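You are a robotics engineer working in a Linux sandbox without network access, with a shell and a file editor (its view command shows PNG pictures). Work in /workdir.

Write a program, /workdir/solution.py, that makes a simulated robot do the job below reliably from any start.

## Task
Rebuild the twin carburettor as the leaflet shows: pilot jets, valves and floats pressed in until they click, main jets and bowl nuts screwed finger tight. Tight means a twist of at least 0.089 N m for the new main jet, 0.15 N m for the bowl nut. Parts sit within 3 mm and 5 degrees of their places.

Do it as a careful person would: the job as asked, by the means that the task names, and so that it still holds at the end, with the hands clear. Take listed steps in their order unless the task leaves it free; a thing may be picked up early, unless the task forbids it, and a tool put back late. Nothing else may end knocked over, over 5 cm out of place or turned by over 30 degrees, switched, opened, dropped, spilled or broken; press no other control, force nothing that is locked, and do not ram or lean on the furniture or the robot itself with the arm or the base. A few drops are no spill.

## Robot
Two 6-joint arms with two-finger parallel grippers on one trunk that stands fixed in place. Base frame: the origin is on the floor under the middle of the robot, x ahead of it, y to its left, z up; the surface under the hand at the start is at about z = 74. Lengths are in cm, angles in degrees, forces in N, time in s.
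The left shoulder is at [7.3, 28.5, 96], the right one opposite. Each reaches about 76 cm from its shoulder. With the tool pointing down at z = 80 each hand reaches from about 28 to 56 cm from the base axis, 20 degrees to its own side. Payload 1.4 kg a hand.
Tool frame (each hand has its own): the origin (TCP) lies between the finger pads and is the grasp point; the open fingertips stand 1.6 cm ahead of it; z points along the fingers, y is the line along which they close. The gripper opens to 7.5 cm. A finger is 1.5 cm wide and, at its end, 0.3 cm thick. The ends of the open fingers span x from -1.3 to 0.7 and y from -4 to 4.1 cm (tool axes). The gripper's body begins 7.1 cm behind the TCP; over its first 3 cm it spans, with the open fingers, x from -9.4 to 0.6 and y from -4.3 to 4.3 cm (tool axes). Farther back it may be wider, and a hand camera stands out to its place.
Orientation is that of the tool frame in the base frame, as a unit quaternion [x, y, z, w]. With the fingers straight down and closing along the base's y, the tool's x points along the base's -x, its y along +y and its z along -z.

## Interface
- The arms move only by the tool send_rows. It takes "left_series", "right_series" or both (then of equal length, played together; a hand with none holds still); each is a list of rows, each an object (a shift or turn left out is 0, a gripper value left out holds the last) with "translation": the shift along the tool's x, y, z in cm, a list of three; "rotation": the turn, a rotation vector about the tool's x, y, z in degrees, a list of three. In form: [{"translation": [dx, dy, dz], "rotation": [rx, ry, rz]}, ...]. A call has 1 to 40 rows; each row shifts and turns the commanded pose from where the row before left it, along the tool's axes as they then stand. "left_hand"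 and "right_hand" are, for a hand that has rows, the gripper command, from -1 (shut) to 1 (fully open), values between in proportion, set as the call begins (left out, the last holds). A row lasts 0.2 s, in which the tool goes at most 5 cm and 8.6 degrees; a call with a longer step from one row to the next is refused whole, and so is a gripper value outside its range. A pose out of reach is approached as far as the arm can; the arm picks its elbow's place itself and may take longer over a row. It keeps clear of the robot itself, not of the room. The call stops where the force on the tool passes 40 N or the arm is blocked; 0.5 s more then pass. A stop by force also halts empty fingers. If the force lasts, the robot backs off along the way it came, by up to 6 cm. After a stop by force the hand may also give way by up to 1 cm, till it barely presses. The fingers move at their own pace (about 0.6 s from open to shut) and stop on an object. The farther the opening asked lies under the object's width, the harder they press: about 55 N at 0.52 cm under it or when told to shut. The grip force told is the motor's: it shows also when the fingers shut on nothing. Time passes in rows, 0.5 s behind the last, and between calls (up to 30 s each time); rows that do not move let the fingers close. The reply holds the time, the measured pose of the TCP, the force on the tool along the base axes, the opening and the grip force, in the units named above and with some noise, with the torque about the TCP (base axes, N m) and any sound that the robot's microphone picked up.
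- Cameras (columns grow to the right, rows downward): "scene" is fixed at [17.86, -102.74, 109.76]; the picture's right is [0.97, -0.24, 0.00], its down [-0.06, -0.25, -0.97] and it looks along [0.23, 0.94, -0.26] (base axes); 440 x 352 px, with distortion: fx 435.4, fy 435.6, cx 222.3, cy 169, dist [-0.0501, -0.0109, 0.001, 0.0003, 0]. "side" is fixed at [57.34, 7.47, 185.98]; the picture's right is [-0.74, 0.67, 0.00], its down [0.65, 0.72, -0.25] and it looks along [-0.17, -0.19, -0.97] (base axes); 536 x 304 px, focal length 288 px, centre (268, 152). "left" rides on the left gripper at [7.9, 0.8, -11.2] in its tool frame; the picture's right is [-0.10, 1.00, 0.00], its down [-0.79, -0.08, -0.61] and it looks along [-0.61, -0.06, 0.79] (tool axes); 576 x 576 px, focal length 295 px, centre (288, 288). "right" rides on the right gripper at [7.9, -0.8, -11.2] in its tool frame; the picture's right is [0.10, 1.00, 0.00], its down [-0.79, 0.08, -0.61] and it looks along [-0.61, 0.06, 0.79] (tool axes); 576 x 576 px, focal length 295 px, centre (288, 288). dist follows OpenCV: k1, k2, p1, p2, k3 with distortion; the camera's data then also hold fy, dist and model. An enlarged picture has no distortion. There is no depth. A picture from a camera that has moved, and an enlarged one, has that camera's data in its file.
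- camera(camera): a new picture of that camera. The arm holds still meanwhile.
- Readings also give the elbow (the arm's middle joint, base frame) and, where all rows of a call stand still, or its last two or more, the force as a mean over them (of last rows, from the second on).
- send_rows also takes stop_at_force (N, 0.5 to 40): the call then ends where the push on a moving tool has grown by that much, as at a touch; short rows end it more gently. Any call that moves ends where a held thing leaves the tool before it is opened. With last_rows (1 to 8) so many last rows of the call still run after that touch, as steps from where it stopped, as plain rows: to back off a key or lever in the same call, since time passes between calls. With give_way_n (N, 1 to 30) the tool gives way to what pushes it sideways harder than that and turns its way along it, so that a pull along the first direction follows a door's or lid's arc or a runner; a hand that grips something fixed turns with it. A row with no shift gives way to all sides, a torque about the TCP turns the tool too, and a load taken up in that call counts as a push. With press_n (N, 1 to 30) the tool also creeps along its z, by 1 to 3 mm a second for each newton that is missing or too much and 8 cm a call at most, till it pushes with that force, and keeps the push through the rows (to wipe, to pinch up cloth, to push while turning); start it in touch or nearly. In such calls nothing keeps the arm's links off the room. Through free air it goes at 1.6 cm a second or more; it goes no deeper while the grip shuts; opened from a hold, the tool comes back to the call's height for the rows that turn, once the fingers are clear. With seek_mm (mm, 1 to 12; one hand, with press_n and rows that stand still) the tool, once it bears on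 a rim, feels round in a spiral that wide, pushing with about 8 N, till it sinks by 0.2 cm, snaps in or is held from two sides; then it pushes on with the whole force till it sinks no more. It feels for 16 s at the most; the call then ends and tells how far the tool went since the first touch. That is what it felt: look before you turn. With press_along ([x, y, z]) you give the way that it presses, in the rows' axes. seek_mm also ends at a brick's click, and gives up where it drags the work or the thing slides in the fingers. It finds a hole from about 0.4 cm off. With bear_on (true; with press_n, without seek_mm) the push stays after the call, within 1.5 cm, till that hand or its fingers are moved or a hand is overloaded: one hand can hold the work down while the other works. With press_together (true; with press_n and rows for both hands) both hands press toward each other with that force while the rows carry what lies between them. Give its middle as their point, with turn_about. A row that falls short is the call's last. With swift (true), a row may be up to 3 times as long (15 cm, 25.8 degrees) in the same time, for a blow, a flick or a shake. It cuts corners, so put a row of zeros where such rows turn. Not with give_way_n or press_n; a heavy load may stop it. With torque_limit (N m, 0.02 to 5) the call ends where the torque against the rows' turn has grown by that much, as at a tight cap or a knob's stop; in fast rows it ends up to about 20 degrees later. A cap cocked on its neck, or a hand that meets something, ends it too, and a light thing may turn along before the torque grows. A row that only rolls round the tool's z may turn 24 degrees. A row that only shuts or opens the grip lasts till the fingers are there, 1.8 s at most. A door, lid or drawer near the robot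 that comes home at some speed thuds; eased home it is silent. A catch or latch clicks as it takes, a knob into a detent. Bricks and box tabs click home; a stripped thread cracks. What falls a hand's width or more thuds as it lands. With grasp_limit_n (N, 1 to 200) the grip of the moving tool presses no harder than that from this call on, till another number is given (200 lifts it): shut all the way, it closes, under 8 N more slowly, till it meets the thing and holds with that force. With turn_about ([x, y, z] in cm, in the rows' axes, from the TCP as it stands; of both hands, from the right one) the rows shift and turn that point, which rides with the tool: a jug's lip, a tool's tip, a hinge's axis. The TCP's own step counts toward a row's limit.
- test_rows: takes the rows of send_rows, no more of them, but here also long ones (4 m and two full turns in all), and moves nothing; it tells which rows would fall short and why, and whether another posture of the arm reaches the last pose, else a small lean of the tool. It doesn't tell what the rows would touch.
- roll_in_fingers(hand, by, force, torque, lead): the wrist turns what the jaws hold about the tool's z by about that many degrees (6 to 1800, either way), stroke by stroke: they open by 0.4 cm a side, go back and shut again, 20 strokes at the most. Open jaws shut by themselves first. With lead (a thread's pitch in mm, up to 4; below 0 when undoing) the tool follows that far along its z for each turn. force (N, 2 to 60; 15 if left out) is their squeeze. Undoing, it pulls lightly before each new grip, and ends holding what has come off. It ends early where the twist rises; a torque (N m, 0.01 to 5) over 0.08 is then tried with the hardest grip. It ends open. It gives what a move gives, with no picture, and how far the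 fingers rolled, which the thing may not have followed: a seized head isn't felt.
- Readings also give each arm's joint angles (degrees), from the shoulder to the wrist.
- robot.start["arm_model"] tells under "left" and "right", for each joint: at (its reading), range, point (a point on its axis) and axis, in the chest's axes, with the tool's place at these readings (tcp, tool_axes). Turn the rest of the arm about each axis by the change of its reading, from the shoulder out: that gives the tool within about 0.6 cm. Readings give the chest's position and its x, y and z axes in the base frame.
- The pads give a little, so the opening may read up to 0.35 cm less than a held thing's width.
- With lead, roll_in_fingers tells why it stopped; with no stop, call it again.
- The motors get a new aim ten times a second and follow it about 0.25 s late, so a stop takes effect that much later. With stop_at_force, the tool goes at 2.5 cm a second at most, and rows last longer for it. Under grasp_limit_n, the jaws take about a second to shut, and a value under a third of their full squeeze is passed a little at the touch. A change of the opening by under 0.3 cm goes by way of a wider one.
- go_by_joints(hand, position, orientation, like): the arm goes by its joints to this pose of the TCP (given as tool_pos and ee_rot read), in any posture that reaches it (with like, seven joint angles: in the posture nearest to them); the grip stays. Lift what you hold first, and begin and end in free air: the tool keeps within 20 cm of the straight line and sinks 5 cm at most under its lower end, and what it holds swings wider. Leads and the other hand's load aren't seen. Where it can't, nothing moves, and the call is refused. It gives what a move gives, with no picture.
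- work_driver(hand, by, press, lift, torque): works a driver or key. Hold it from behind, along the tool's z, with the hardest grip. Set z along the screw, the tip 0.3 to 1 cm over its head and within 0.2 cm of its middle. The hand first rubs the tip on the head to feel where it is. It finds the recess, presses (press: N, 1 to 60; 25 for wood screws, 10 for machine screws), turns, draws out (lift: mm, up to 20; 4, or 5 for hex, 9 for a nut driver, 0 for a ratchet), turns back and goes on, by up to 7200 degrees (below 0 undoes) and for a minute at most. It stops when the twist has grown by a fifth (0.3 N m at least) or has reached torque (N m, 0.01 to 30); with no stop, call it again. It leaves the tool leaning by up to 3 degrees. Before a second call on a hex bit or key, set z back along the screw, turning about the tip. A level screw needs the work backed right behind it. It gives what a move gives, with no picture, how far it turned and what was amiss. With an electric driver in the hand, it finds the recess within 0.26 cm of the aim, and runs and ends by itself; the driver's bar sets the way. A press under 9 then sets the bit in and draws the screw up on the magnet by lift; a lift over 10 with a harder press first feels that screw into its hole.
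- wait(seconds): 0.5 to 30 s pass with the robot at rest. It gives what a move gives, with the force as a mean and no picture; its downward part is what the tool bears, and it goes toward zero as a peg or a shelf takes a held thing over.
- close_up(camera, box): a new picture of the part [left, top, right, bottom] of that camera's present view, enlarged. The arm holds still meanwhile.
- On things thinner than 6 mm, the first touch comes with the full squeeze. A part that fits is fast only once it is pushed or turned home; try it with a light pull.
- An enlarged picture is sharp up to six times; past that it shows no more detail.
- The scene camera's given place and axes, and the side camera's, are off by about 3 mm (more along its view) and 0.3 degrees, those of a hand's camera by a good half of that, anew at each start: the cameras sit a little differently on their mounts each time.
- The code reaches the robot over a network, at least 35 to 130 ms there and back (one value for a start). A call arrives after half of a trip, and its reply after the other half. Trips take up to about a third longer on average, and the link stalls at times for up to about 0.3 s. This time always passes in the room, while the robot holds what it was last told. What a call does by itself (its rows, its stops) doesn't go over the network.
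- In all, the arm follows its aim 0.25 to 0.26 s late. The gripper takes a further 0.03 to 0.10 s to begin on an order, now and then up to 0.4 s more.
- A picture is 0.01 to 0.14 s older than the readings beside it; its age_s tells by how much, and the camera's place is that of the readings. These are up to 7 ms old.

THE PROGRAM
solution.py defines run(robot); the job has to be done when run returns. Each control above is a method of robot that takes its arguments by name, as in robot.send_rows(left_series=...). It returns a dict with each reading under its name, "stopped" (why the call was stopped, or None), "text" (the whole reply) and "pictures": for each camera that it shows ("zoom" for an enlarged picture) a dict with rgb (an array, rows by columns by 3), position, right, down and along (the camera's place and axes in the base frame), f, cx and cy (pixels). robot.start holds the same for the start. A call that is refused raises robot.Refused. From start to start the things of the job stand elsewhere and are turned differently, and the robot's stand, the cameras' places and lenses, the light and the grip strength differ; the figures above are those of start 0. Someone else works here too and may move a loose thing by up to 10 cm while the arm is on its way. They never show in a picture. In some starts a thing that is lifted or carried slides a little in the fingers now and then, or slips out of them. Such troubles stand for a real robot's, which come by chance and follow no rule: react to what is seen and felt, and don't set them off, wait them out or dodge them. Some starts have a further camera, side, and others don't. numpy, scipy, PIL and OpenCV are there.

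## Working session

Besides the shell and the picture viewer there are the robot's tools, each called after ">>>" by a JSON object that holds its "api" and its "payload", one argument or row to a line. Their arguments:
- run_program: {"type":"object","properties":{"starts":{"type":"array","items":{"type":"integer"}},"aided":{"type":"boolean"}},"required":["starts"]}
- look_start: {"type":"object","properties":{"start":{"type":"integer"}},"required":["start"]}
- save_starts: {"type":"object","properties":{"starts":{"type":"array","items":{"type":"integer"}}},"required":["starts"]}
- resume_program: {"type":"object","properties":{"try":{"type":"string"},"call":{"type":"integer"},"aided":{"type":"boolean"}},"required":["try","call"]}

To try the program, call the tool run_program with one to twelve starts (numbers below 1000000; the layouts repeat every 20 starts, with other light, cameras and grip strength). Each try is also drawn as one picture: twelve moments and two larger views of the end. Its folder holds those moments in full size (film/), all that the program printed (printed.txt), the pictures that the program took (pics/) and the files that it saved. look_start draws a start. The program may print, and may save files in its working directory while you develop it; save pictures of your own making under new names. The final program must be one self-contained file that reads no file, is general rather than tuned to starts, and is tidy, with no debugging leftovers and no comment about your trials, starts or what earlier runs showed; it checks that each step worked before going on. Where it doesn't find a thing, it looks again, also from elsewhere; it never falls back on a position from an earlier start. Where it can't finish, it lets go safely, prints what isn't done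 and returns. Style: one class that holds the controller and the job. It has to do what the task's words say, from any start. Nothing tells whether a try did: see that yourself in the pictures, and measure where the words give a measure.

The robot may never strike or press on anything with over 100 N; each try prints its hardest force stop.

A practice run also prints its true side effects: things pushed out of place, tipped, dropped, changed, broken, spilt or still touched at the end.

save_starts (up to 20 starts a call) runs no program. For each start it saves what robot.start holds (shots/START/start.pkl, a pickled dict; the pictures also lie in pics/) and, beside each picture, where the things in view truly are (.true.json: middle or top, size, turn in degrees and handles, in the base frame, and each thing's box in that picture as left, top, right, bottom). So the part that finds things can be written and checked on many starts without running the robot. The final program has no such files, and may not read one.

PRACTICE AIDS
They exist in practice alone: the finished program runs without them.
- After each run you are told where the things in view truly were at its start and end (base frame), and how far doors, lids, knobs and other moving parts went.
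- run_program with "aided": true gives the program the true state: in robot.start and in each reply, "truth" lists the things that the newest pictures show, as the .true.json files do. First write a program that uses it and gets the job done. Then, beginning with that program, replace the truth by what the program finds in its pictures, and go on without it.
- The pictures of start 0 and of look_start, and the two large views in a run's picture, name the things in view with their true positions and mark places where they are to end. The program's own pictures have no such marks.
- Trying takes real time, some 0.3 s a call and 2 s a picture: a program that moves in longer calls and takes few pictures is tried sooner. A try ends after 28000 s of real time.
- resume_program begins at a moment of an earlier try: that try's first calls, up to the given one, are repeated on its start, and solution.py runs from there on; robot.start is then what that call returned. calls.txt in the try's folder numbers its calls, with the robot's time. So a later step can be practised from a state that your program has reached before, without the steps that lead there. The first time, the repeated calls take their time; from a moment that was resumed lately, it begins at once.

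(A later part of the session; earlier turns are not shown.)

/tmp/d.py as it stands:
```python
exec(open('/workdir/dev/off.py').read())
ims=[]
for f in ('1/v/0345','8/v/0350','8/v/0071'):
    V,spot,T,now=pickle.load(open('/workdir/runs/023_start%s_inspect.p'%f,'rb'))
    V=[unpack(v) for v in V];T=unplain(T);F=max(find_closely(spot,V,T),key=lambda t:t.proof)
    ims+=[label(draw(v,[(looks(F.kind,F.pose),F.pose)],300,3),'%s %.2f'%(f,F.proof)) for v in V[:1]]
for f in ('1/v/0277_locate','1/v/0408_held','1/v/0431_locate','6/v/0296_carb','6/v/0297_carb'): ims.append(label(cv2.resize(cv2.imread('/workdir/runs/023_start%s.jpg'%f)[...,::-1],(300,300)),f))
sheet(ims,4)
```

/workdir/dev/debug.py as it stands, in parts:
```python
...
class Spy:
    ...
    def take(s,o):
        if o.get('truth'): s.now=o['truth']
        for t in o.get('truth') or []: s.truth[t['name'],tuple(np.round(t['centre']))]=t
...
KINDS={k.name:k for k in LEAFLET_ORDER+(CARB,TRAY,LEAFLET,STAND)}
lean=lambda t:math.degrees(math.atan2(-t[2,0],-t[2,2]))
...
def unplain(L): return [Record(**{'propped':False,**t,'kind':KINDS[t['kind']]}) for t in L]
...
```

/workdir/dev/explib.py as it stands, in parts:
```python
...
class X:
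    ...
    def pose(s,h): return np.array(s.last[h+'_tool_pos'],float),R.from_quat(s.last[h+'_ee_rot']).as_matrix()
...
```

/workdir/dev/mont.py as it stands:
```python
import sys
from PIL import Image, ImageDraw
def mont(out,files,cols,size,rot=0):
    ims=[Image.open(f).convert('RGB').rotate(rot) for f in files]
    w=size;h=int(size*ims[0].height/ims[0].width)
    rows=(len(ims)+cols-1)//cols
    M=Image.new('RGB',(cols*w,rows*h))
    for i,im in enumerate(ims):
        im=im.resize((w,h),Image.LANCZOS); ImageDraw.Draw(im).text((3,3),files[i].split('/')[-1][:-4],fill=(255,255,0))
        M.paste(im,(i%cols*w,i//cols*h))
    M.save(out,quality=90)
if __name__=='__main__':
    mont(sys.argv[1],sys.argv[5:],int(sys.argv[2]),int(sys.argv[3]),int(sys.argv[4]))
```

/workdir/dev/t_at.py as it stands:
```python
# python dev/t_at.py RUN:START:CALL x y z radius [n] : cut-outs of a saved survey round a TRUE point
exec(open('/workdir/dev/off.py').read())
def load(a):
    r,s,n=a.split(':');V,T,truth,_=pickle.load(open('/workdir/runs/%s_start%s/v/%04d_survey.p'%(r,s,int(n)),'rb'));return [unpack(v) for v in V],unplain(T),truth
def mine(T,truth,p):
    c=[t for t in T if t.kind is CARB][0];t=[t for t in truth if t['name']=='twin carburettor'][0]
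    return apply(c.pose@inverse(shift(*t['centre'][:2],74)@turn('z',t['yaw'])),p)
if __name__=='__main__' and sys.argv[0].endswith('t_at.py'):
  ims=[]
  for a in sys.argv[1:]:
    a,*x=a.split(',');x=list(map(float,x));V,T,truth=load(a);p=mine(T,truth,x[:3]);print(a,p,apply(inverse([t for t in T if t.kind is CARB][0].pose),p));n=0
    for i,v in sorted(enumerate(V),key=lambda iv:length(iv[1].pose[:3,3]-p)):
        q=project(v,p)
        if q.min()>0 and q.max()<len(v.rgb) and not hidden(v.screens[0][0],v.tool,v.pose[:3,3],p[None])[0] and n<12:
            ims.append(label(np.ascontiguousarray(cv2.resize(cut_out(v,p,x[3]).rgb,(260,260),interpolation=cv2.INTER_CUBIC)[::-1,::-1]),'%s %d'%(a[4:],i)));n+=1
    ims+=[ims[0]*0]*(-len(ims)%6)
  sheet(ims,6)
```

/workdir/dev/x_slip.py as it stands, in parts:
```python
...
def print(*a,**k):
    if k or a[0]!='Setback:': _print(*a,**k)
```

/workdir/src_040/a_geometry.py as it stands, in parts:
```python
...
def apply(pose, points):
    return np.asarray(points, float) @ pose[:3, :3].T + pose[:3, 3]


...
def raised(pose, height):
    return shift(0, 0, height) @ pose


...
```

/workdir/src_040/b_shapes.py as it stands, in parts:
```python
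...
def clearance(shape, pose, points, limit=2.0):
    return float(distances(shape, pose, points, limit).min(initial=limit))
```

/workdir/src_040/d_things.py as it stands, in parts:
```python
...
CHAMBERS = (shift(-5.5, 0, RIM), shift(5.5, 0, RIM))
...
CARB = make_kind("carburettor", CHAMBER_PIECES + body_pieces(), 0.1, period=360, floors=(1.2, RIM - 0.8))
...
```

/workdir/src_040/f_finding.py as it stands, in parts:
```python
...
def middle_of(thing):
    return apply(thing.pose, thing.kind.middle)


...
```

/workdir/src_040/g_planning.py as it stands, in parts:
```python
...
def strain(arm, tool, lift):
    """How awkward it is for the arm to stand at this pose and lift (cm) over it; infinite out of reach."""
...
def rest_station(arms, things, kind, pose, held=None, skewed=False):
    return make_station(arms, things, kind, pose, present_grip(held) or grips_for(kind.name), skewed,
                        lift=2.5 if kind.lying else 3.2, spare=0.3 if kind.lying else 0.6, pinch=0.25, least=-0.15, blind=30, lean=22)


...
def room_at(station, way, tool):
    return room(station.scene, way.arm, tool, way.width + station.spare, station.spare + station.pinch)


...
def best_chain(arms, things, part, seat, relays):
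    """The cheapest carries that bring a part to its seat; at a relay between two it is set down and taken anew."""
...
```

View /workdir/pics/m.jpg

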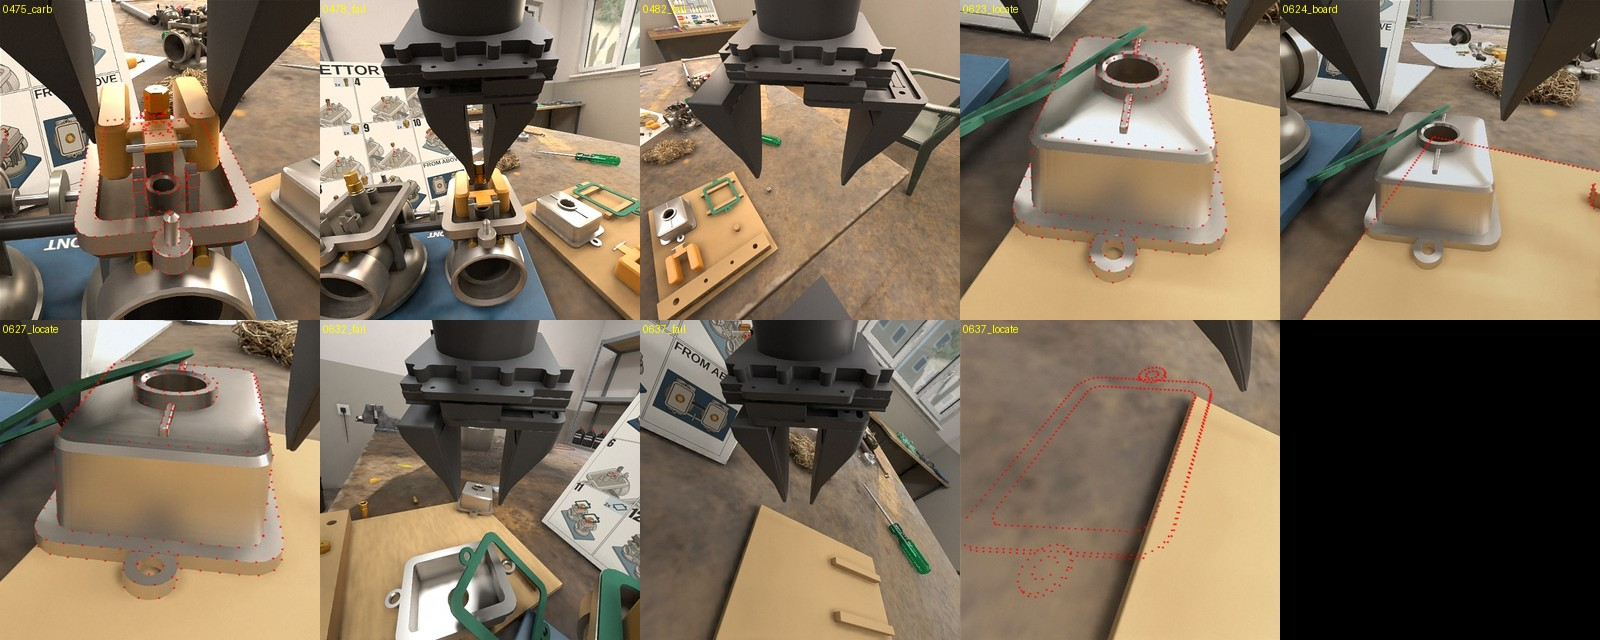

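```bash
cd /workdir; for s in 129 131 133 123 127 138; do echo "== $s"; grep -E "SETBACK|PLAN|DROP|GIVE|DONE|FOUND|Error|OBST|heard: thud" runs/041_start$s/log.txt | grep -v "on purpose" | sed 's/\(FOUND \[[^]]*\]\).*/\1/; s/ cpu.*//; s/ @\[[^]]*\]//g' | cut -c1-135; done
```

```text
== 129
54 t102 FOUND ['emulsion tube']
66 t169 PLAN [31.5 13.2 76.6] up 1.00 [l 21/0.14>20/0.05 c7]
99 t221 DONE emulsion tube 0
99 t221 PLAN [ 29.5 -16.5  75.6] up 1.00 [r 10/0.73>10/0.10 c5]
131 t264 DONE emulsion tube 1
131 t264 PLAN [50.5 23.6 76. ] up 1.00 [l 20/0.92>20/0.40 c4] [r 20/0.40>20/0.17 c6]
154 t304 PLAN [ 33.2 -13.   75.3] up 1.00 [r 21/0.27>20/0.17 c6]
DROP ('float', 0) [-0.15 -0.02  1.37]
184 t356 PLAN [ 30.9 -38.6  75.6] up 0.98 [r 12/0.25>10/0.25 c5]
   # 186 send_rows None ['heard: thud, thud']
DROP ('float', 1) [-0.04  0.03  4.66]
278 t518 FOUND ['float']
278 t518 SETBACK no float is to be seen
345 t664 FOUND ['float']
345 t664 SETBACK no float is to be seen
411 t810 FOUND ['gasket', 'float']
411 t810 SETBACK no float is to be seen
GIVE UP float 1
412 t810 PLAN [ 47.9 -31.9  75.8] up 1.00 [r 35/0.63>35/-0.03 c11]
DROP ('gasket', 0) [ 0.09 -0.06  4.24]
494 t994 FOUND ['float']
494 t994 PLAN [47.2 -1.5 83.2] up 0.45 [l 1/0.15>20/1.50 c16] [l 20/0.11>20/-0.03 c11]
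509 t1048 SETBACK the gasket is not seen in the hand
528 t1089 SETBACK the gasket did not stay where it was put
596 t1209 FOUND ['float']
596 t1209 PLAN [48.9 16.3 75.9] up 1.00 [l 20/0.73>20/-0.03 c9]
DROP ('gasket', 0) [-0.9  -3.32  6.88]
682 t1380 FOUND ['float']
682 t1380 PLAN [46.1  7.1 81. ] up 0.03 [l 11/-0.04>45/1.50 c22] [l 20/0.10>20/-0.03 c11]
714 t1458 SETBACK the gasket did not stay where it was put
782 t1574 FOUND ['float']
782 t1574 PLAN [44.2 25.5 76.4] up 0.96 [l 6/0.57>20/-0.03 c9]
814 t1639 DONE gasket 0
814 t1639 PLAN [ 43.3 -21.4  74.8] up 1.00 [r 10/0.16>10/-0.03 c10]
   # 831 send_rows None ['heard: thud']
DROP ('gasket', 1) [-5.71 10.43  6.65]
902 t1801 FOUND ['float']
902 t1801 PLAN [ 42.5 -10.1  77. ] up 0.80 [r 21/0.06>55/-0.03 c16]
DROP ('gasket', 1) [0.05 0.03 1.78]
== 131
54 t103 FOUND ['float valve']
72 t187 PLAN [21.  27.1 75.6] up 1.00 [l -10/1.50>-10/0.09 c7]
102 t242 DONE emulsion tube 0
102 t242 PLAN [ 23.1 -50.1  75.6] up 1.00 [r 10/1.50>10/0.10 c4]
116 t263 SETBACK stopped in row 8 (right hand): the held thing left the tool; the commanded pose is now the measured one
186 t388 FOUND ['float valve', 'emulsion tube']
200 t470 PLAN [ 25.3 -50.6  74.6] up 0.12 [r -23/0.21>60/-0.03 c17]
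242 t548 DONE emulsion tube 1
242 t548 PLAN [27.4 -4.  74.9] up 1.00 [r 10/0.82>10/0.07 c6]
   # 256 send_rows None ['heard: thud']
DROP ('float valve', 0) [-2.5  -7.45  7.08]
326 t716 FOUND ['float valve']
338 t801 PLAN [28.7 -6.3 74.6] up 0.04 [r 2/0.42>0/0.33 c6] [r 50/0.12>-40/0.55 c13] [r 10/1.14>10/0.07 c6]
360 t872 PLAN [ 30.7 -49.7  74.7] up 0.03 [r 33/0.31>-55/0.34 c17] [r 10/1.14>10/0.07 c6]
367 t910 SETBACK the float valve is not seen between the fingers
423 t1010 FOUND ['float valve']
440 t1102 PLAN [ 30.8 -49.7  74.5] up 0.07 [r 36/0.16>-50/0.49 c20] [r 10/1.13>10/0.07 c6]
451 t1146 SETBACK stopped in row 4 (right hand): the held thing left the tool; the commanded pose is now the measured one
519 t1266 FOUND ['float valve']
527 t1320 PLAN [ 43.5 -58.   74.6] up 0.05 [r 8/0.41>5/0.29 c5] [r 45/0.12>-45/0.39 c14] [r 10/1.13>10/0.07 c6]
555 t1386 PLAN [ 38.2 -48.7  74.7] up 0.02 [r 49/0.32>-40/0.43 c12] [r 10/1.13>10/0.07 c6]
579 t1450 PLAN [ 29.7 -40.1  78.5] up 1.00 [r 10/1.22>10/0.07 c6]
   # 592 send_rows None ['heard: thud']
DROP ('float valve', 0) [3.23 0.47 4.17]
661 t1614 FOUND ['float valve']
768 t2015 PLAN [ 30.6 -14.1  74.5] up 0.04 [r 43/0.16>-45/0.44 c13] [r 10/1.05>10/0.07 c6]
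   # 780 send_rows stopped in row 11 (right hand): the held thing left the tool; the commanded pose is now the measured one ['heard: th
780 t2069 SETBACK stopped in row 11 (right hand): the held thing left the tool; the commanded pose is now the measured one
== 133
54 t98 FOUND []
54 t98 PLAN [23.9 12.6 75.1] up 1.00 [l 10/1.14>10/0.25 c3]
67 t145 SETBACK stopped in row 8 (left hand): the held thing left the tool; the commanded pose is now the measured one
137 t260 FOUND ['pilot jet']
142 t308 PLAN [24.6  7.4 75.2] up -1.00 [l 55/-0.12>-35/-0.07 c33] [r 50/0.06>-40/0.18 c21]
145 t350 PLAN [ 35.2 -38.9  75.1] up 1.00 [r 10/1.50>10/0.24 c4]
DROP ('pilot jet', 0) [9.11 3.47 4.28]
230 t506 FOUND ['pilot jet']
313 t839 PLAN [40.6 -7.5 84.6] up -0.02 [r 51/-0.14>-40/0.37 c29] [l 10/1.37>10/0.25 c3]
319 t875 SETBACK the pilot jet is not seen between the fingers
375 t971 FOUND ['bowl nut', 'pilot jet']
415 t1149 PLAN [40.6 -7.4 84.7] up -0.01 [l 46/-0.10>-45/0.38 c24] [l 10/1.37>10/0.25 c3]
444 t1220 PLAN [26.3 20.  78.7] up 1.00 [l 10/1.50>10/0.25 c3]
DROP ('pilot jet', 0) [-1.11 -0.56  3.4 ]
526 t1353 FOUND ['pilot jet']
580 t1555 PLAN [38.4  5.  84.4] up 0.04 [l 10/-0.07>10/0.05 c22] [r 55/0.05>-35/0.20 c20]
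604 t1613 PLAN [31.6 26.3 75.2] up 0.05 [r 52/0.04>-35/0.20 c19]
637 t1672 DONE pilot jet 0
637 t1672 PLAN [24.7  7.4 75.2] up -1.00 [l -35/-0.08>55/-0.02 c26] [r 40/0.07>-50/0.09 c25]
640 t1713 OBSTACLE bowl nut
662 t1778 PLAN [25.   7.3 75.2] up -1.00 [r 54/0.56>-35/-0.01 c24] [r 50/0.12>-40/0.18 c21]
664 t1805 SETBACK the pilot jet is not where it was
== 123
54 t100 FOUND ['bowl nut']
91 t238 PLAN [53.   8.6 75.9] up 1.00 [l 35/0.68>35/-0.03 c13]
DROP ('gasket', 0) [-0.1  -0.02  3.87]
116 t288 PLAN [ 52.7 -41.3  75.9] up 1.00 [r 10/0.81>10/-0.03 c9]
   # 135 send_rows None ['heard: thud']
DROP ('gasket', 1) [15.61  2.7   3.05]
206 t438 FOUND ['bowl nut']
238 t571 OBSTACLE bowl
238 t571 SETBACK the gasket cannot be brought to its seat
307 t698 FOUND ['bowl nut']
340 t828 OBSTACLE bowl
340 t828 SETBACK the gasket cannot be brought to its seat
409 t958 FOUND []
409 t958 OBSTACLE bowl
409 t958 SETBACK the gasket cannot be brought to its seat
GIVE UP gasket 1
410 t958 PLAN [57.2 24.9 76.2] up 0.99 [l 56/0.61>50/0.98 c12]
   # 427 send_rows None ['heard: thud']
DROP ('bowl', 0) [-16.42   1.78   4.52]
497 t1145 FOUND []
497 t1145 OBSTACLE bowl
497 t1145 SETBACK the bowl cannot be brought to its seat
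563 t1294 FOUND []
563 t1294 OBSTACLE bowl
563 t1294 SETBACK the bowl cannot be brought to its seat
629 t1440 FOUND []
629 t1440 OBSTACLE bowl
629 t1440 SETBACK the bowl cannot be brought to its seat
GIVE UP bowl 0
== 127
54 t102 FOUND []
54 t102 PLAN [31.7 10.6 76.4] up 1.00 [l 10/1.50>10/0.10 c4]
   # 68 send_rows None ['heard: thud']
DROP ('emulsion tube', 0) [-6.46 -4.62  2.66]
140 t280 FOUND []
140 t280 PLAN [35.   7.3 75.5] up 1.00 [r 10/1.43>10/0.10 c4]
   # 159 send_rows None ['heard: thud']
DROP ('emulsion tube', 0) [-5.04 -3.36  2.18]
229 t452 FOUND ['emulsion tube']
238 t512 PLAN [38.4  5.8 74.6] up 0.05 [l -15/0.07>-15/0.01 c23] [l 41/0.16>-45/-0.08 c19]
241 t548 PLAN [38.7  5.8 74.5] up 0.08 [l -15/-0.07>-15/0.03 c27] [l -26/0.20>60/-0.03 c17]
267 t608 PLAN [36.1 24.1 75.3] up 0.13 [l -28/0.18>55/-0.04 c16]
270 t621 PLAN [36.  24.1 75.2] up 0.06 [l -22/0.07>65/-0.02 c18]
305 t673 DONE emulsion tube 0
305 t673 PLAN [ 34.7 -24.9  76.4] up 1.00 [r 10/1.50>10/0.10 c4]
DROP ('emulsion tube', 1) [ 6.26 -1.52  2.9 ]
387 t814 FOUND ['emulsion tube']
391 t851 PLAN [ 43.4 -19.4  74.3] up 0.07 [r 14/-0.09>14/0.18 c15] [r -31/0.11>55/-0.04 c17]
412 t907 PLAN [ 36.  -25.8  75.3] up 0.07 [r -26/0.14>60/-0.03 c17]
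DROP ('emulsion tube', 1) [ 0.08 -0.1   2.57]
444 t952 PLAN [45.6  7.3 75. ] up 1.00 [l 10/0.40>10/0.22 c4]
DROP ('pilot jet', 0) [-0.02 -0.06  1.26]
497 t1043 DONE pilot jet 0
497 t1043 PLAN [ 41.1 -42.   75.1] up 1.00 [r 10/0.86>10/0.20 c4]
   # 516 send_rows None ['heard: thud']
DROP ('pilot jet', 1) [9.34 3.88 1.52]
585 t1193 FOUND ['pilot jet']
589 t1231 PLAN [ 36.6 -21.4  74.9] up 0.05 [r 13/-0.15>10/0.19 c18] [r -30/0.12>60/0.22 c21]
612 t1287 PLAN [ 35.6 -25.8  75. ] up 0.03 [r -29/-0.08>60/0.22 c25]
DROP ('pilot jet', 1) [-0.15  0.01  1.49]
662 t1360 DONE pilot jet 1
== 138
54 t100 FOUND []
54 t100 PLAN [31.8 -0.7 75.6] up 1.00 [r 10/0.86>10/0.10 c4]
82 t162 DONE emulsion tube 0
82 t162 PLAN [25.7 -7.9 75.6] up 1.00 [r 10/1.50>10/0.10 c4]
112 t196 DONE emulsion tube 1
112 t196 PLAN [26.5 16.  77.5] up 1.00 [r 10/0.11>10/0.12 c7]
   # 128 send_rows None ['heard: thud']
DROP ('main jet', 0) [-2.88 -0.87  0.86]
199 t338 FOUND []
199 t338 PLAN [39.5  0.3 75.9] up 1.00 [r -20/0.20>-20/0.10 c9]
DROP ('main jet', 0) [0.   0.09 0.93]
314 t554 DONE main jet 0
314 t554 PLAN [ 26.5 -33.8  77.6] up 1.00 [r 0/0.18>0/0.20 c7]
DROP ('main jet', 1) [0.03 0.1  1.09]
432 t760 DONE main jet 1
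```

```bash
cd /workdir; cat > dev/t_why.py <<'E'
exec(open('/workdir/dev/off.py').read())
for a in sys.argv[1:]:
    r,s,n,k,ch=a.split(':');d=pickle.load(open(glob.glob('/workdir/runs/%s_start%s/state_%04d_*.p'%(r,s,int(n)))[0],'rb'));arms=[Record(**{**x,'mishaps':[]}) for x in d['arms'].values()];T=unplain(d['things']);carb=[t for t in T if t.kind is CARB][0];k=KINDS[k.replace('_',' ')]
    for g in [t for t in T if t.kind is k and t.chamber is None]:
        O=[t for t in T if t is not g];t0=time.process_time();print(a,middle_of(g).round(1),'z',g.pose[:3,2].round(2),'x',g.pose[:3,0].round(2),'near',[(t.kind.name,round(clearance(t.kind.shape,t.pose,apply(g.pose,k.cloud),5),1)) for t in O if clearance(t.kind.shape,t.pose,apply(g.pose,k.cloud),5)<5])
        st=rest_station(arms,O,k,g.pose,skewed=True);W=[w for x in st.ways.values() for w in x];R=[w for w in W if strain(w.arm,w.tool,st.lift)<9e9];Q=sorted(((min(room_at(st,w,w.tool),room_at(st,w,raised(w.tool,st.lift))),w.width,round(lean(w.tool))) for w in R),reverse=True)
        print('   ways',len(W),'reach',len(R),'rooms',np.round(Q[:4],2).tolist())
        c=best_chain(arms,O,g,carb.pose@CHAMBERS[int(ch)]@k.seat,3)
        print('   %.0fs'%(time.process_time()-t0),*['[%s w%.1f %.0f/%.2f>%.0f/%.2f c%.0f up %.1f]'%(c.hand[0],c.take.width,lean(c.take.tool),c.take.room,lean(c.leave.tool),c.leave.room,c.cost,c.end.pose[2,2]) for c in c.carries])
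E
python dev/t_why.py 041:123:238:gasket:1 041:123:497:bowl:0 041:120:534:float:1 041:125:621:gasket:1; rm -f pics/m.jpg; python dev/t_at.py 041:123:497,56,-32,77,8 041:129:278,41.9,-9.8,76.4,5 041:122:635,46.2,0.6,86.8,5 041:120:530,59.9,-17.1,75.2,6 >/dev/null
```

```text
041:123:238:gasket:1 [ 53.8 -34.9  77. ] z [ 0.07 -0.29  0.96] x [0.05 0.96 0.28] near [('parts board', 0.0), ('bowl', -0.2), ('float valve', 2.2)]
   ways 416 reach 77 rooms [[-0.24, 6.6, 15.0], [-0.24, 6.6, 30.0], [-0.24, 6.6, 35.0], [-0.24, 6.6, 25.0]]
   2s
041:123:497:bowl:0 [ 53.7 -34.5  75.4] z [-0.07  0.29 -0.96] x [-0.05 -0.96 -0.28] near [('parts board', -0.4), ('bowl', -0.3), ('gasket', -0.0), ('float valve', 2.0)]
   ways 240 reach 35 rooms [[-0.19, 6.6, 35.0], [-0.19, 6.6, 15.0], [-0.19, 6.6, 45.0], [-0.19, 6.6, 30.0]]
   2s
041:123:497:bowl:0 [ 53.2 -29.2  76.5] z [-0.01  0.01  1.  ] x [-0.23  0.97 -0.01] near [('carburettor', 2.2), ('parts board', -0.1), ('bowl', -0.2), ('gasket', 0.0)]
   ways 320 reach 47 rooms [[-0.91, 5.6, 0.0], [-0.91, 5.6, 10.0], [-0.92, 5.6, 20.0], [-0.94, 5.6, 30.0]]
   0s
041:120:534:float:1 [ 60.6 -16.7  75.2] z [ 0.01 -0.   -1.  ] x [-0.94 -0.35 -0.01] near [('carburettor', 2.3), ('leaflet', 2.7)]
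   ways 80 reach 0 rooms []
   1s
041:125:621:gasket:1 [ 52.5 -23.9  76.7] z [0.18 0.54 0.82] x [-0.06 -0.83  0.56] near [('carburettor', 0.0), ('leaflet', 4.7), ('parts board', 1.2), ('bowl', 0.1)]
   ways 416 reach 85 rooms [[-0.29, 0.7, 12.0], [-0.34, 0.7, 22.0], [-0.36, 0.7, 27.0], [-0.51, 0.7, 32.0]]
   1s
```

View /workdir/pics/m.jpg

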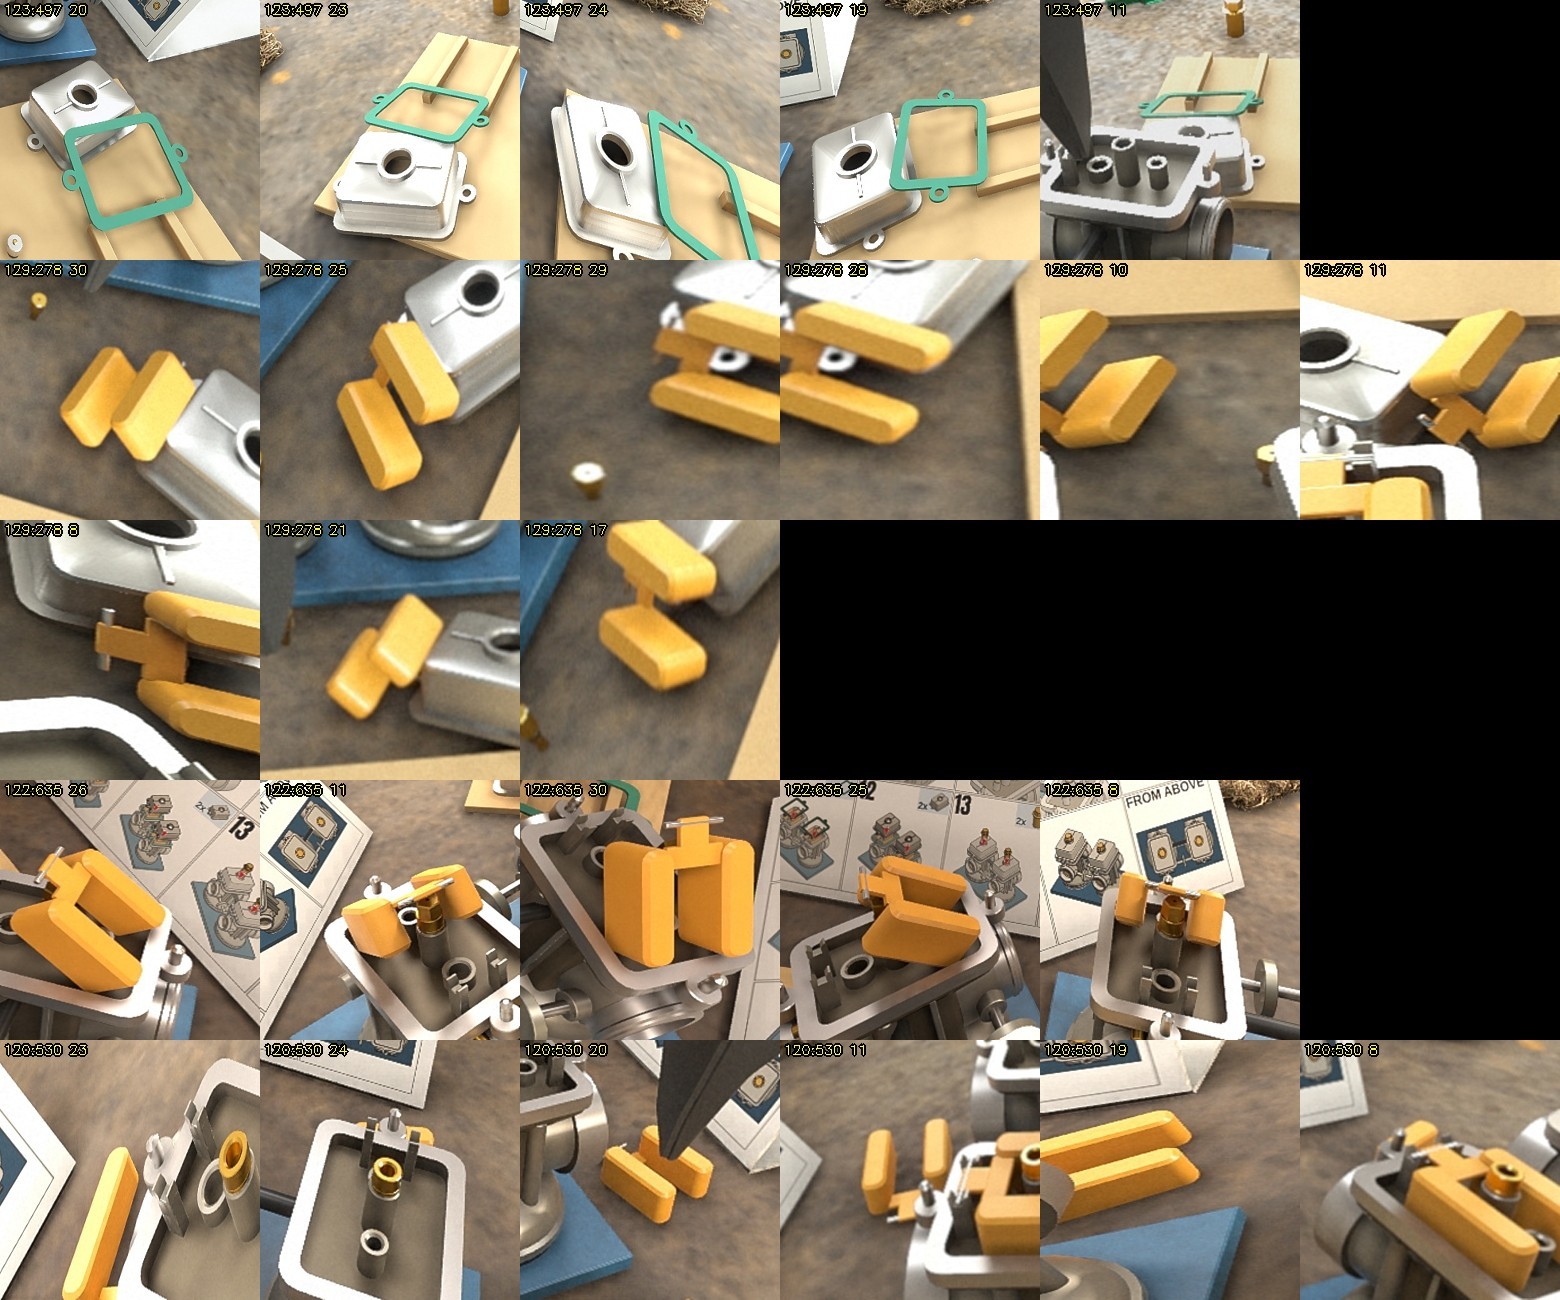

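```bash
cd /workdir; rm -f pics/m.jpg; python dev/mont.py pics/m.jpg 6 260 0 runs/041_start131/v/036*.jpg runs/041_start131/v/04[45]*.jpg runs/041_start133/v/031*.jpg runs/041_start133/v/066*.jpg runs/041_start125/v/05[345]*_{locate,fail}.jpg runs/041_start129/v/050*.jpg;  dev/lg 041 131 361 367 150; dev/lg 041 131 441 451 150; dev/lg 041 133 314 319 150; dev/lg 041 133 660 664 150; dev/lg 041 125 538 553 150;  dev/lg 041 129 500 509 150
```

```text
362 t906 locate [-.01 -.06 .11] [ .2 1.3 -. ] share .46 len 10.2
365 t909 settled 3 [-.02 -.1 -. ]
366 t910 settled 1 [ .04 -.02 .03]
367 t910 locate [ .63 -.35 .09] [-.4 -1. . ] share .11 len 5.3
367 t910 SETBACK the float valve is not seen between the fingers
442 t1136 locate [-.1 .02 .21] [ 2.1 3.8 -.1] share .51 len 9.6
443 t1137 settled 1 [ .07 -.02 -. ]
444 t1138 settled 1 [ .01 -.09 -.01]
445 t1138 locate [.02 .03 .06] [-.4 .2 . ] share .55 len 8.4
447 t1140 settled 2 [-.07 .01 .06]
448 t1142 settled 0 [-.14 -.01 -.08]
449 t1143 shut .82 33.2 [ .21 -. 1.52]
450 t1144 bring 9.98 .32 [-52. 52. 14. 63. 35. 36.]
 # 451 send_rows stopped in row 4 (right hand): the held thing left the tool; the commanded pose is now the measured one []
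451 t1146 SETBACK stopped in row 4 (right hand): the held thing left the tool; the commanded pose is now the measured one
315 t872 locate [.06 .06 .07] [ .5 -.4 . ] share .67 len 4.9
317 t874 settled 2 [-. -.06 -.01]
318 t875 settled 1 [-.04 -.07 -.16]
319 t875 locate [ .02 -.06 -.02] [-.1 -.2 -. ] share .57 len 3.4
319 t875 SETBACK the pilot jet is not seen between the fingers
661 t1778 rose [ . -.05 2.62] 2.5
662 t1778 locate [-.06 .02 -.01] [-.1 -.2 . ] share .81 len 37.3
662 t1778 PLAN [25. 7.3 75.2] up -1.00 [r 54/.56>-35/-.01 c24 @[ 34.9 -39.2 74.4]] [r 50/.12>-40/.18 c21 @[39.9 -6. 84.3]]
664 t1805 locate [-.42 .47 .1 ] [-.6 .2 . ] share .35 len 11.5
664 t1805 SETBACK the pilot jet is not where it was
539 t1018 locate [ .03 -.11 .08] [-.1 .1 -.5] share .70 len 66.6
540 t1020 settled 1 [-.04 .01 -.1 ]
547 t1026 settled 7 [-.15 .05 -.18]
548 t1026 locate [-.15 .42 .24] [3.3 .8 .2] share .13 len 46.0
548 t1026 SETBACK the gasket is not seen between the fingers
551 t1031 ===== gasket 1 1
551 t1031 PLAN [ 52. -24.6 76.5] up .68 [r 56/-.15>-35/1.50 c38 @[ 34.7 -47.9 78.1]] [r 30/.06>30/-.03 c12 @[ 49.3 -15. 84.8]]
553 t1047 locate [ .44 .38 -.02] [1.8 1. .4] share .22 len 69.8
553 t1047 SETBACK the gasket is not where it was
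500 t1033 settled 2 [. .02 .11]
501 t1033 locate [.1 .13 .23] [-. -.5 .3] share .68 len 39.6
503 t1035 settled 2 [-.07 .02 .01]
504 t1038 tips down .1 [.5, .1, 1.2]
505 t1039 shut .17 8.8 [-2.52 3.18 -.39]
506 t1042 bring 2.24 1.5 [ -15. 19. 45. -8. 29. -104.]
508 t1048 held [ .12 .82 -.54] [ 1.2 -4.1 -5.7] share .87 len 39.0
509 t1048 held [-2.4 .7 2.58] [ 1.3 -3.4 7.3] share .81 len 17.8
509 t1048 SETBACK the gasket is not seen in the hand
```

View /workdir/pics/m.jpg

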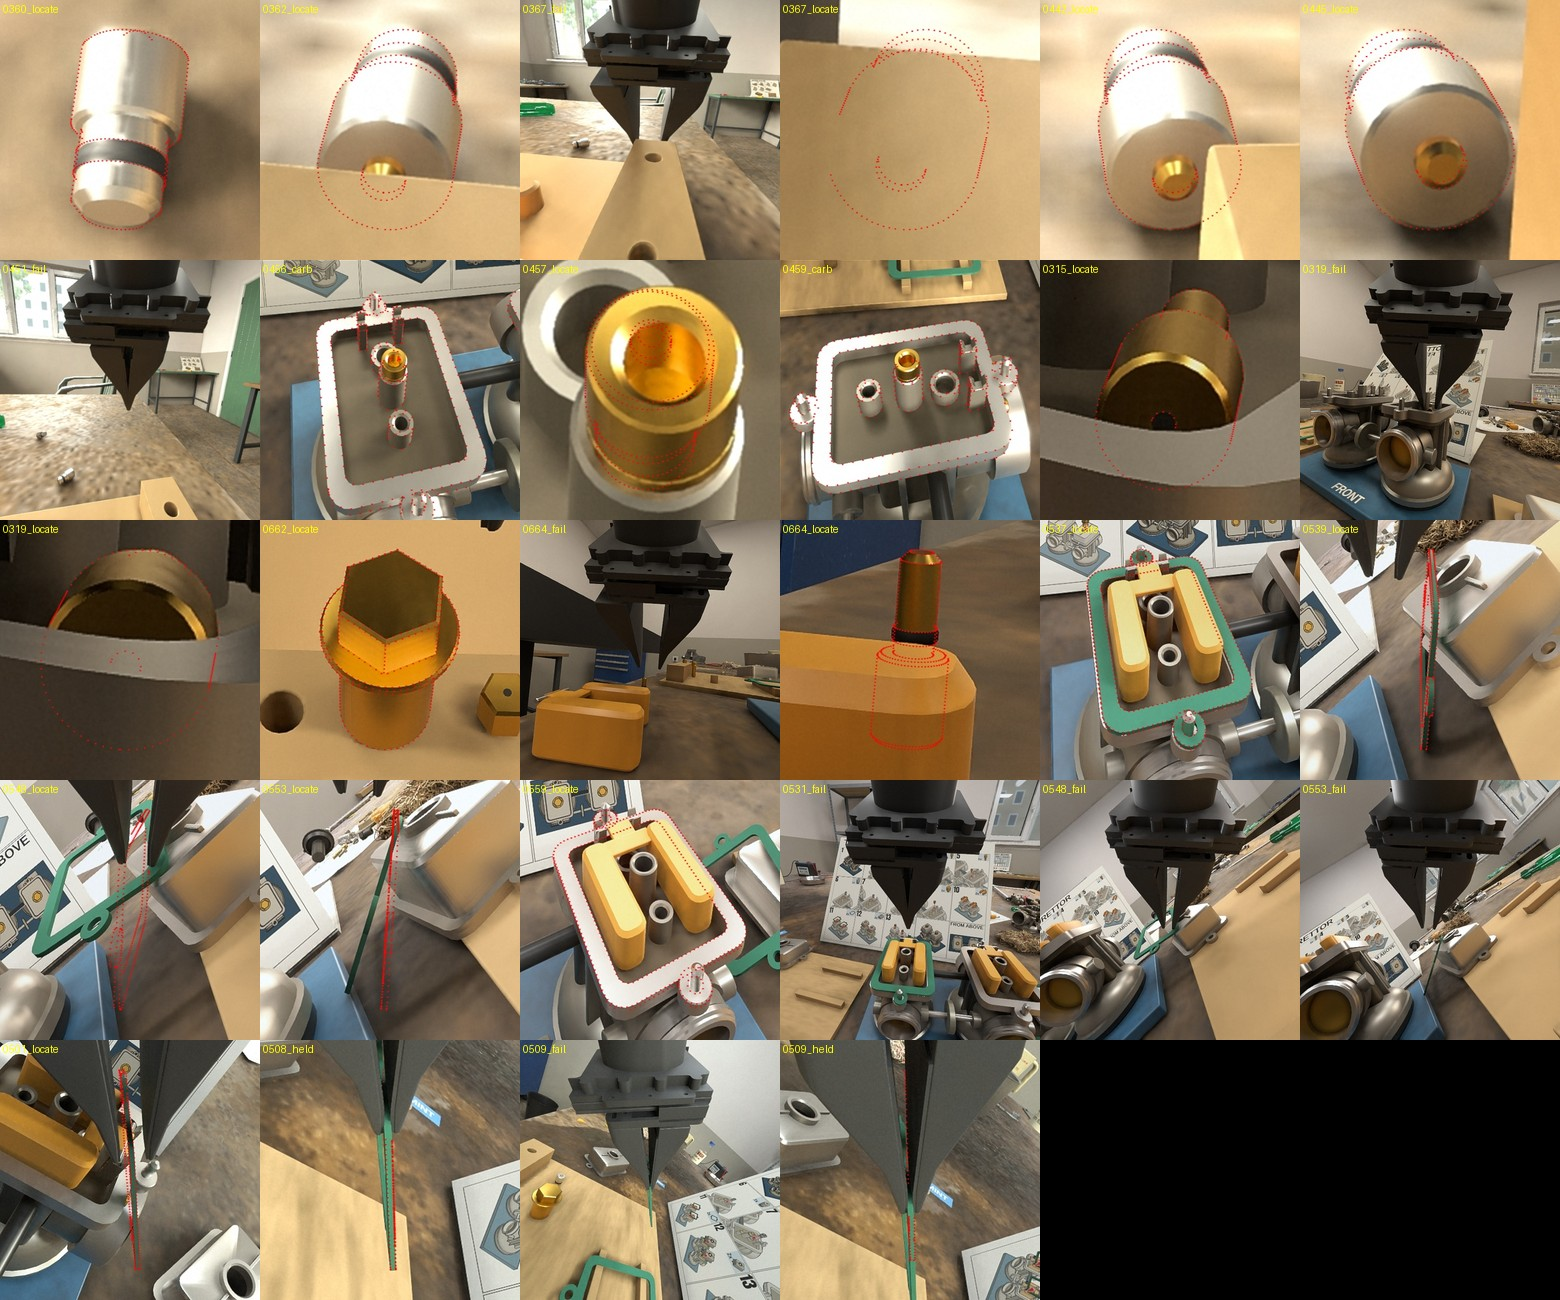

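```bash
cd /workdir && wc src/* && cat src/j_job.py
```

```text
   219    999   7897 src/a_geometry.py
   121    722   5934 src/b_shapes.py
   152   1113   8684 src/c_vision.py
   252   1894  14364 src/d_things.py
    89    561   4599 src/e_calibration.py
   428   3142  24676 src/f_finding.py
   350   2623  19739 src/g_planning.py
   157    975   8599 src/h_control.py
   459   2897  26037 src/i_handling.py
   135    627   6241 src/j_job.py
  2362  15553 126770 total
    # ------------------------------------------------------------ the job

    def next_carry(self, kind, chamber):
        """The part to move next for this step, its carry, and whether that ends at the seat.

        Of two parts, each goes where it is the easier to bring, but one that has fallen on the carburettor goes first.
        Where no grip gets at either, room is made.
        """
        def chain(part, to, relays):
            return best_chain(self.arms.values(), self.others(part), part, self.seat_of(kind, to), relays)

        def trouble(part, to):
            return min(40, chain(part, to, 0).cost) + length((part.pose - self.seat_of(kind, to))[:3, 3]) / 20

        parts = self.loose(kind)
        if len(parts) > 1:
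            parts.sort(key=lambda part: trouble(part, chamber) - trouble(part, 1 - chamber))
            parts.sort(key=lambda part: top_of(part) < BENCH + RIM - 2)
        for part in parts:
            if carries := chain(part, chamber, 3).carries:
                self.show("plan", part, carries)
                return part, carries[0], len(carries) == 1
        obstacle = find_obstacle(self.arms.values(), self.others(part), part, self.seat_of(kind, chamber))
        self.trace("OBSTACLE", obstacle and obstacle.kind.name)
        if obstacle and obstacle.kind is TRAY:
            self.slide_away(obstacle, part)
            raise RuntimeError(f"a board was in the way of the {kind.name}")
        carry = obstacle and best_removal(self.arms.values(), self.others(obstacle), obstacle, middle_of(part))
        if not carry:
            self.lose(part, "cannot be brought to its seat")
        return obstacle, carry, False

    def fetch(self, kind, chamber):
        """Brings a part of that kind over its seat; gives the arm that holds it."""
        for _ in range(8):
            part, carry, last = self.next_carry(kind, chamber)
            arm = self.use(carry.hand)
            if not self.pick(arm, part, carry):
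                continue
            self.bring(arm, seat_station if last else rest_station, carry.end.pose)
            if last:
                return arm
            self.put_down(arm, carry.end.pose)
        raise RuntimeError(f"the {kind.name} does not get to its seat")

    def install(self, kind, chamber):
        part = self.fitted(kind, chamber)
        if part is None:
            arm = self.fetch(kind, chamber)
            part = arm.held
            self.insert(arm, chamber)
            part.chamber = chamber
        elif kind.twist:
            arm = self.take_head(part)
        else:
            arm = None if self.clicked else self.press_again(part)
        if kind.twist:
            arm = self.screw(arm)
        elif arm:
            self.let_go(arm, kind.release, 3)
        self.check_seated(arm, part)
        if kind is VALVE:
            self.check_seated(self.arm_at_work(), self.fitted(TUBE, chamber))

    def free_hand(self, arm):
        """After a failure: draws the hand up, and sets what it still holds down on a free spot."""
        part = arm.held
        arm.mishaps.append(arm.tool)
        self.send(arm, [arm.tool], rest=8)
        if part and arm.opening < part.width / 2:
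            arm.held, self.things = None, self.others(part) if part.chamber is None else self.things
        elif part and (part.chamber is not None or arm.opening > part.width):
            self.let_go(arm, part.kind.release, 2)
        self.send(arm, [forward(arm.hand, within_reach(arm.hand, raised(arm.tool, 3)))], pace=0.8)
        if arm.held:
            self.attempt(self.locate_held, arm)
            station, way = best_refuge(arm, self.others(part))
            self.travel(arm, raised(way.tool, station.lift))
            self.put_down(arm, station.pose, by_feel=True)

    def free_hands(self):
        """Tells whether both hands could be emptied and drawn clear."""
        return all([any(self.attempt(self.free_hand, arm) for _ in range(3))
                    for arm in self.arms.values() if arm.held or arm.tool[2, 3] < BENCH + RIM + 8])

    def attempt(self, step, *arguments):
        """Tells whether the step worked out."""
        try:
            step(*arguments)
        except (RuntimeError, self.robot.Refused) as failure:
            print("Setback:", failure)
            self.trace("SETBACK", failure)
            return False
        return True

    def do_step(self, kind, chamber, attempt):
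        """Installs a part. One that has been lost is looked for in its seat and then all over the bench."""
        def known():
            return sum(thing.kind is kind for thing in self.things)

        self.trace("=====", kind.name, chamber, attempt)
        self.step = kind.name, chamber
        if attempt and known() < 2 and not self.outdated and not self.fitted(kind, chamber):
            part = Record(kind=kind, pose=self.seat_of(kind, chamber), chamber=chamber, propped=False)
            self.things.append(part)
            self.look_in_seat(None, part)
            part.done &= not kind.twist
            if part.done:
                return
        if self.outdated or attempt % 3 == 2 or known() < (2 if attempt else chamber + 1):
            self.search(kind, attempt)
        if not self.loose(kind) and not self.fitted(kind, chamber):
            raise RuntimeError(f"no {kind.name} is to be seen")
        self.install(kind, chamber)
        self.save(kind, chamber)

    def steps_left(self):
        return [step for step in itertools.product(LEAFLET_ORDER, (0, 1)) if not getattr(self.fitted(*step), "done", False)]

    def rebuild(self):
        attempts = collections.Counter()
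        while left := self.steps_left():
            kind, chamber = left[0]
            attempt = attempts[kind.name, chamber]
            attempts[kind.name, chamber] += 1
            if attempt == 10 or not (self.attempt(self.do_step, kind, chamber, attempt) or self.free_hands()):
                break
        if not any(arm.held for arm in self.arms.values()):
            self.attempt(self.use, None)
        print("Not done: " + ", ".join(f"{HANDS[chamber]} {kind.name}" for kind, chamber in left) if left
              else "The carburettor is rebuilt.")


def run(robot):
    Rebuilder(robot).rebuild()
```

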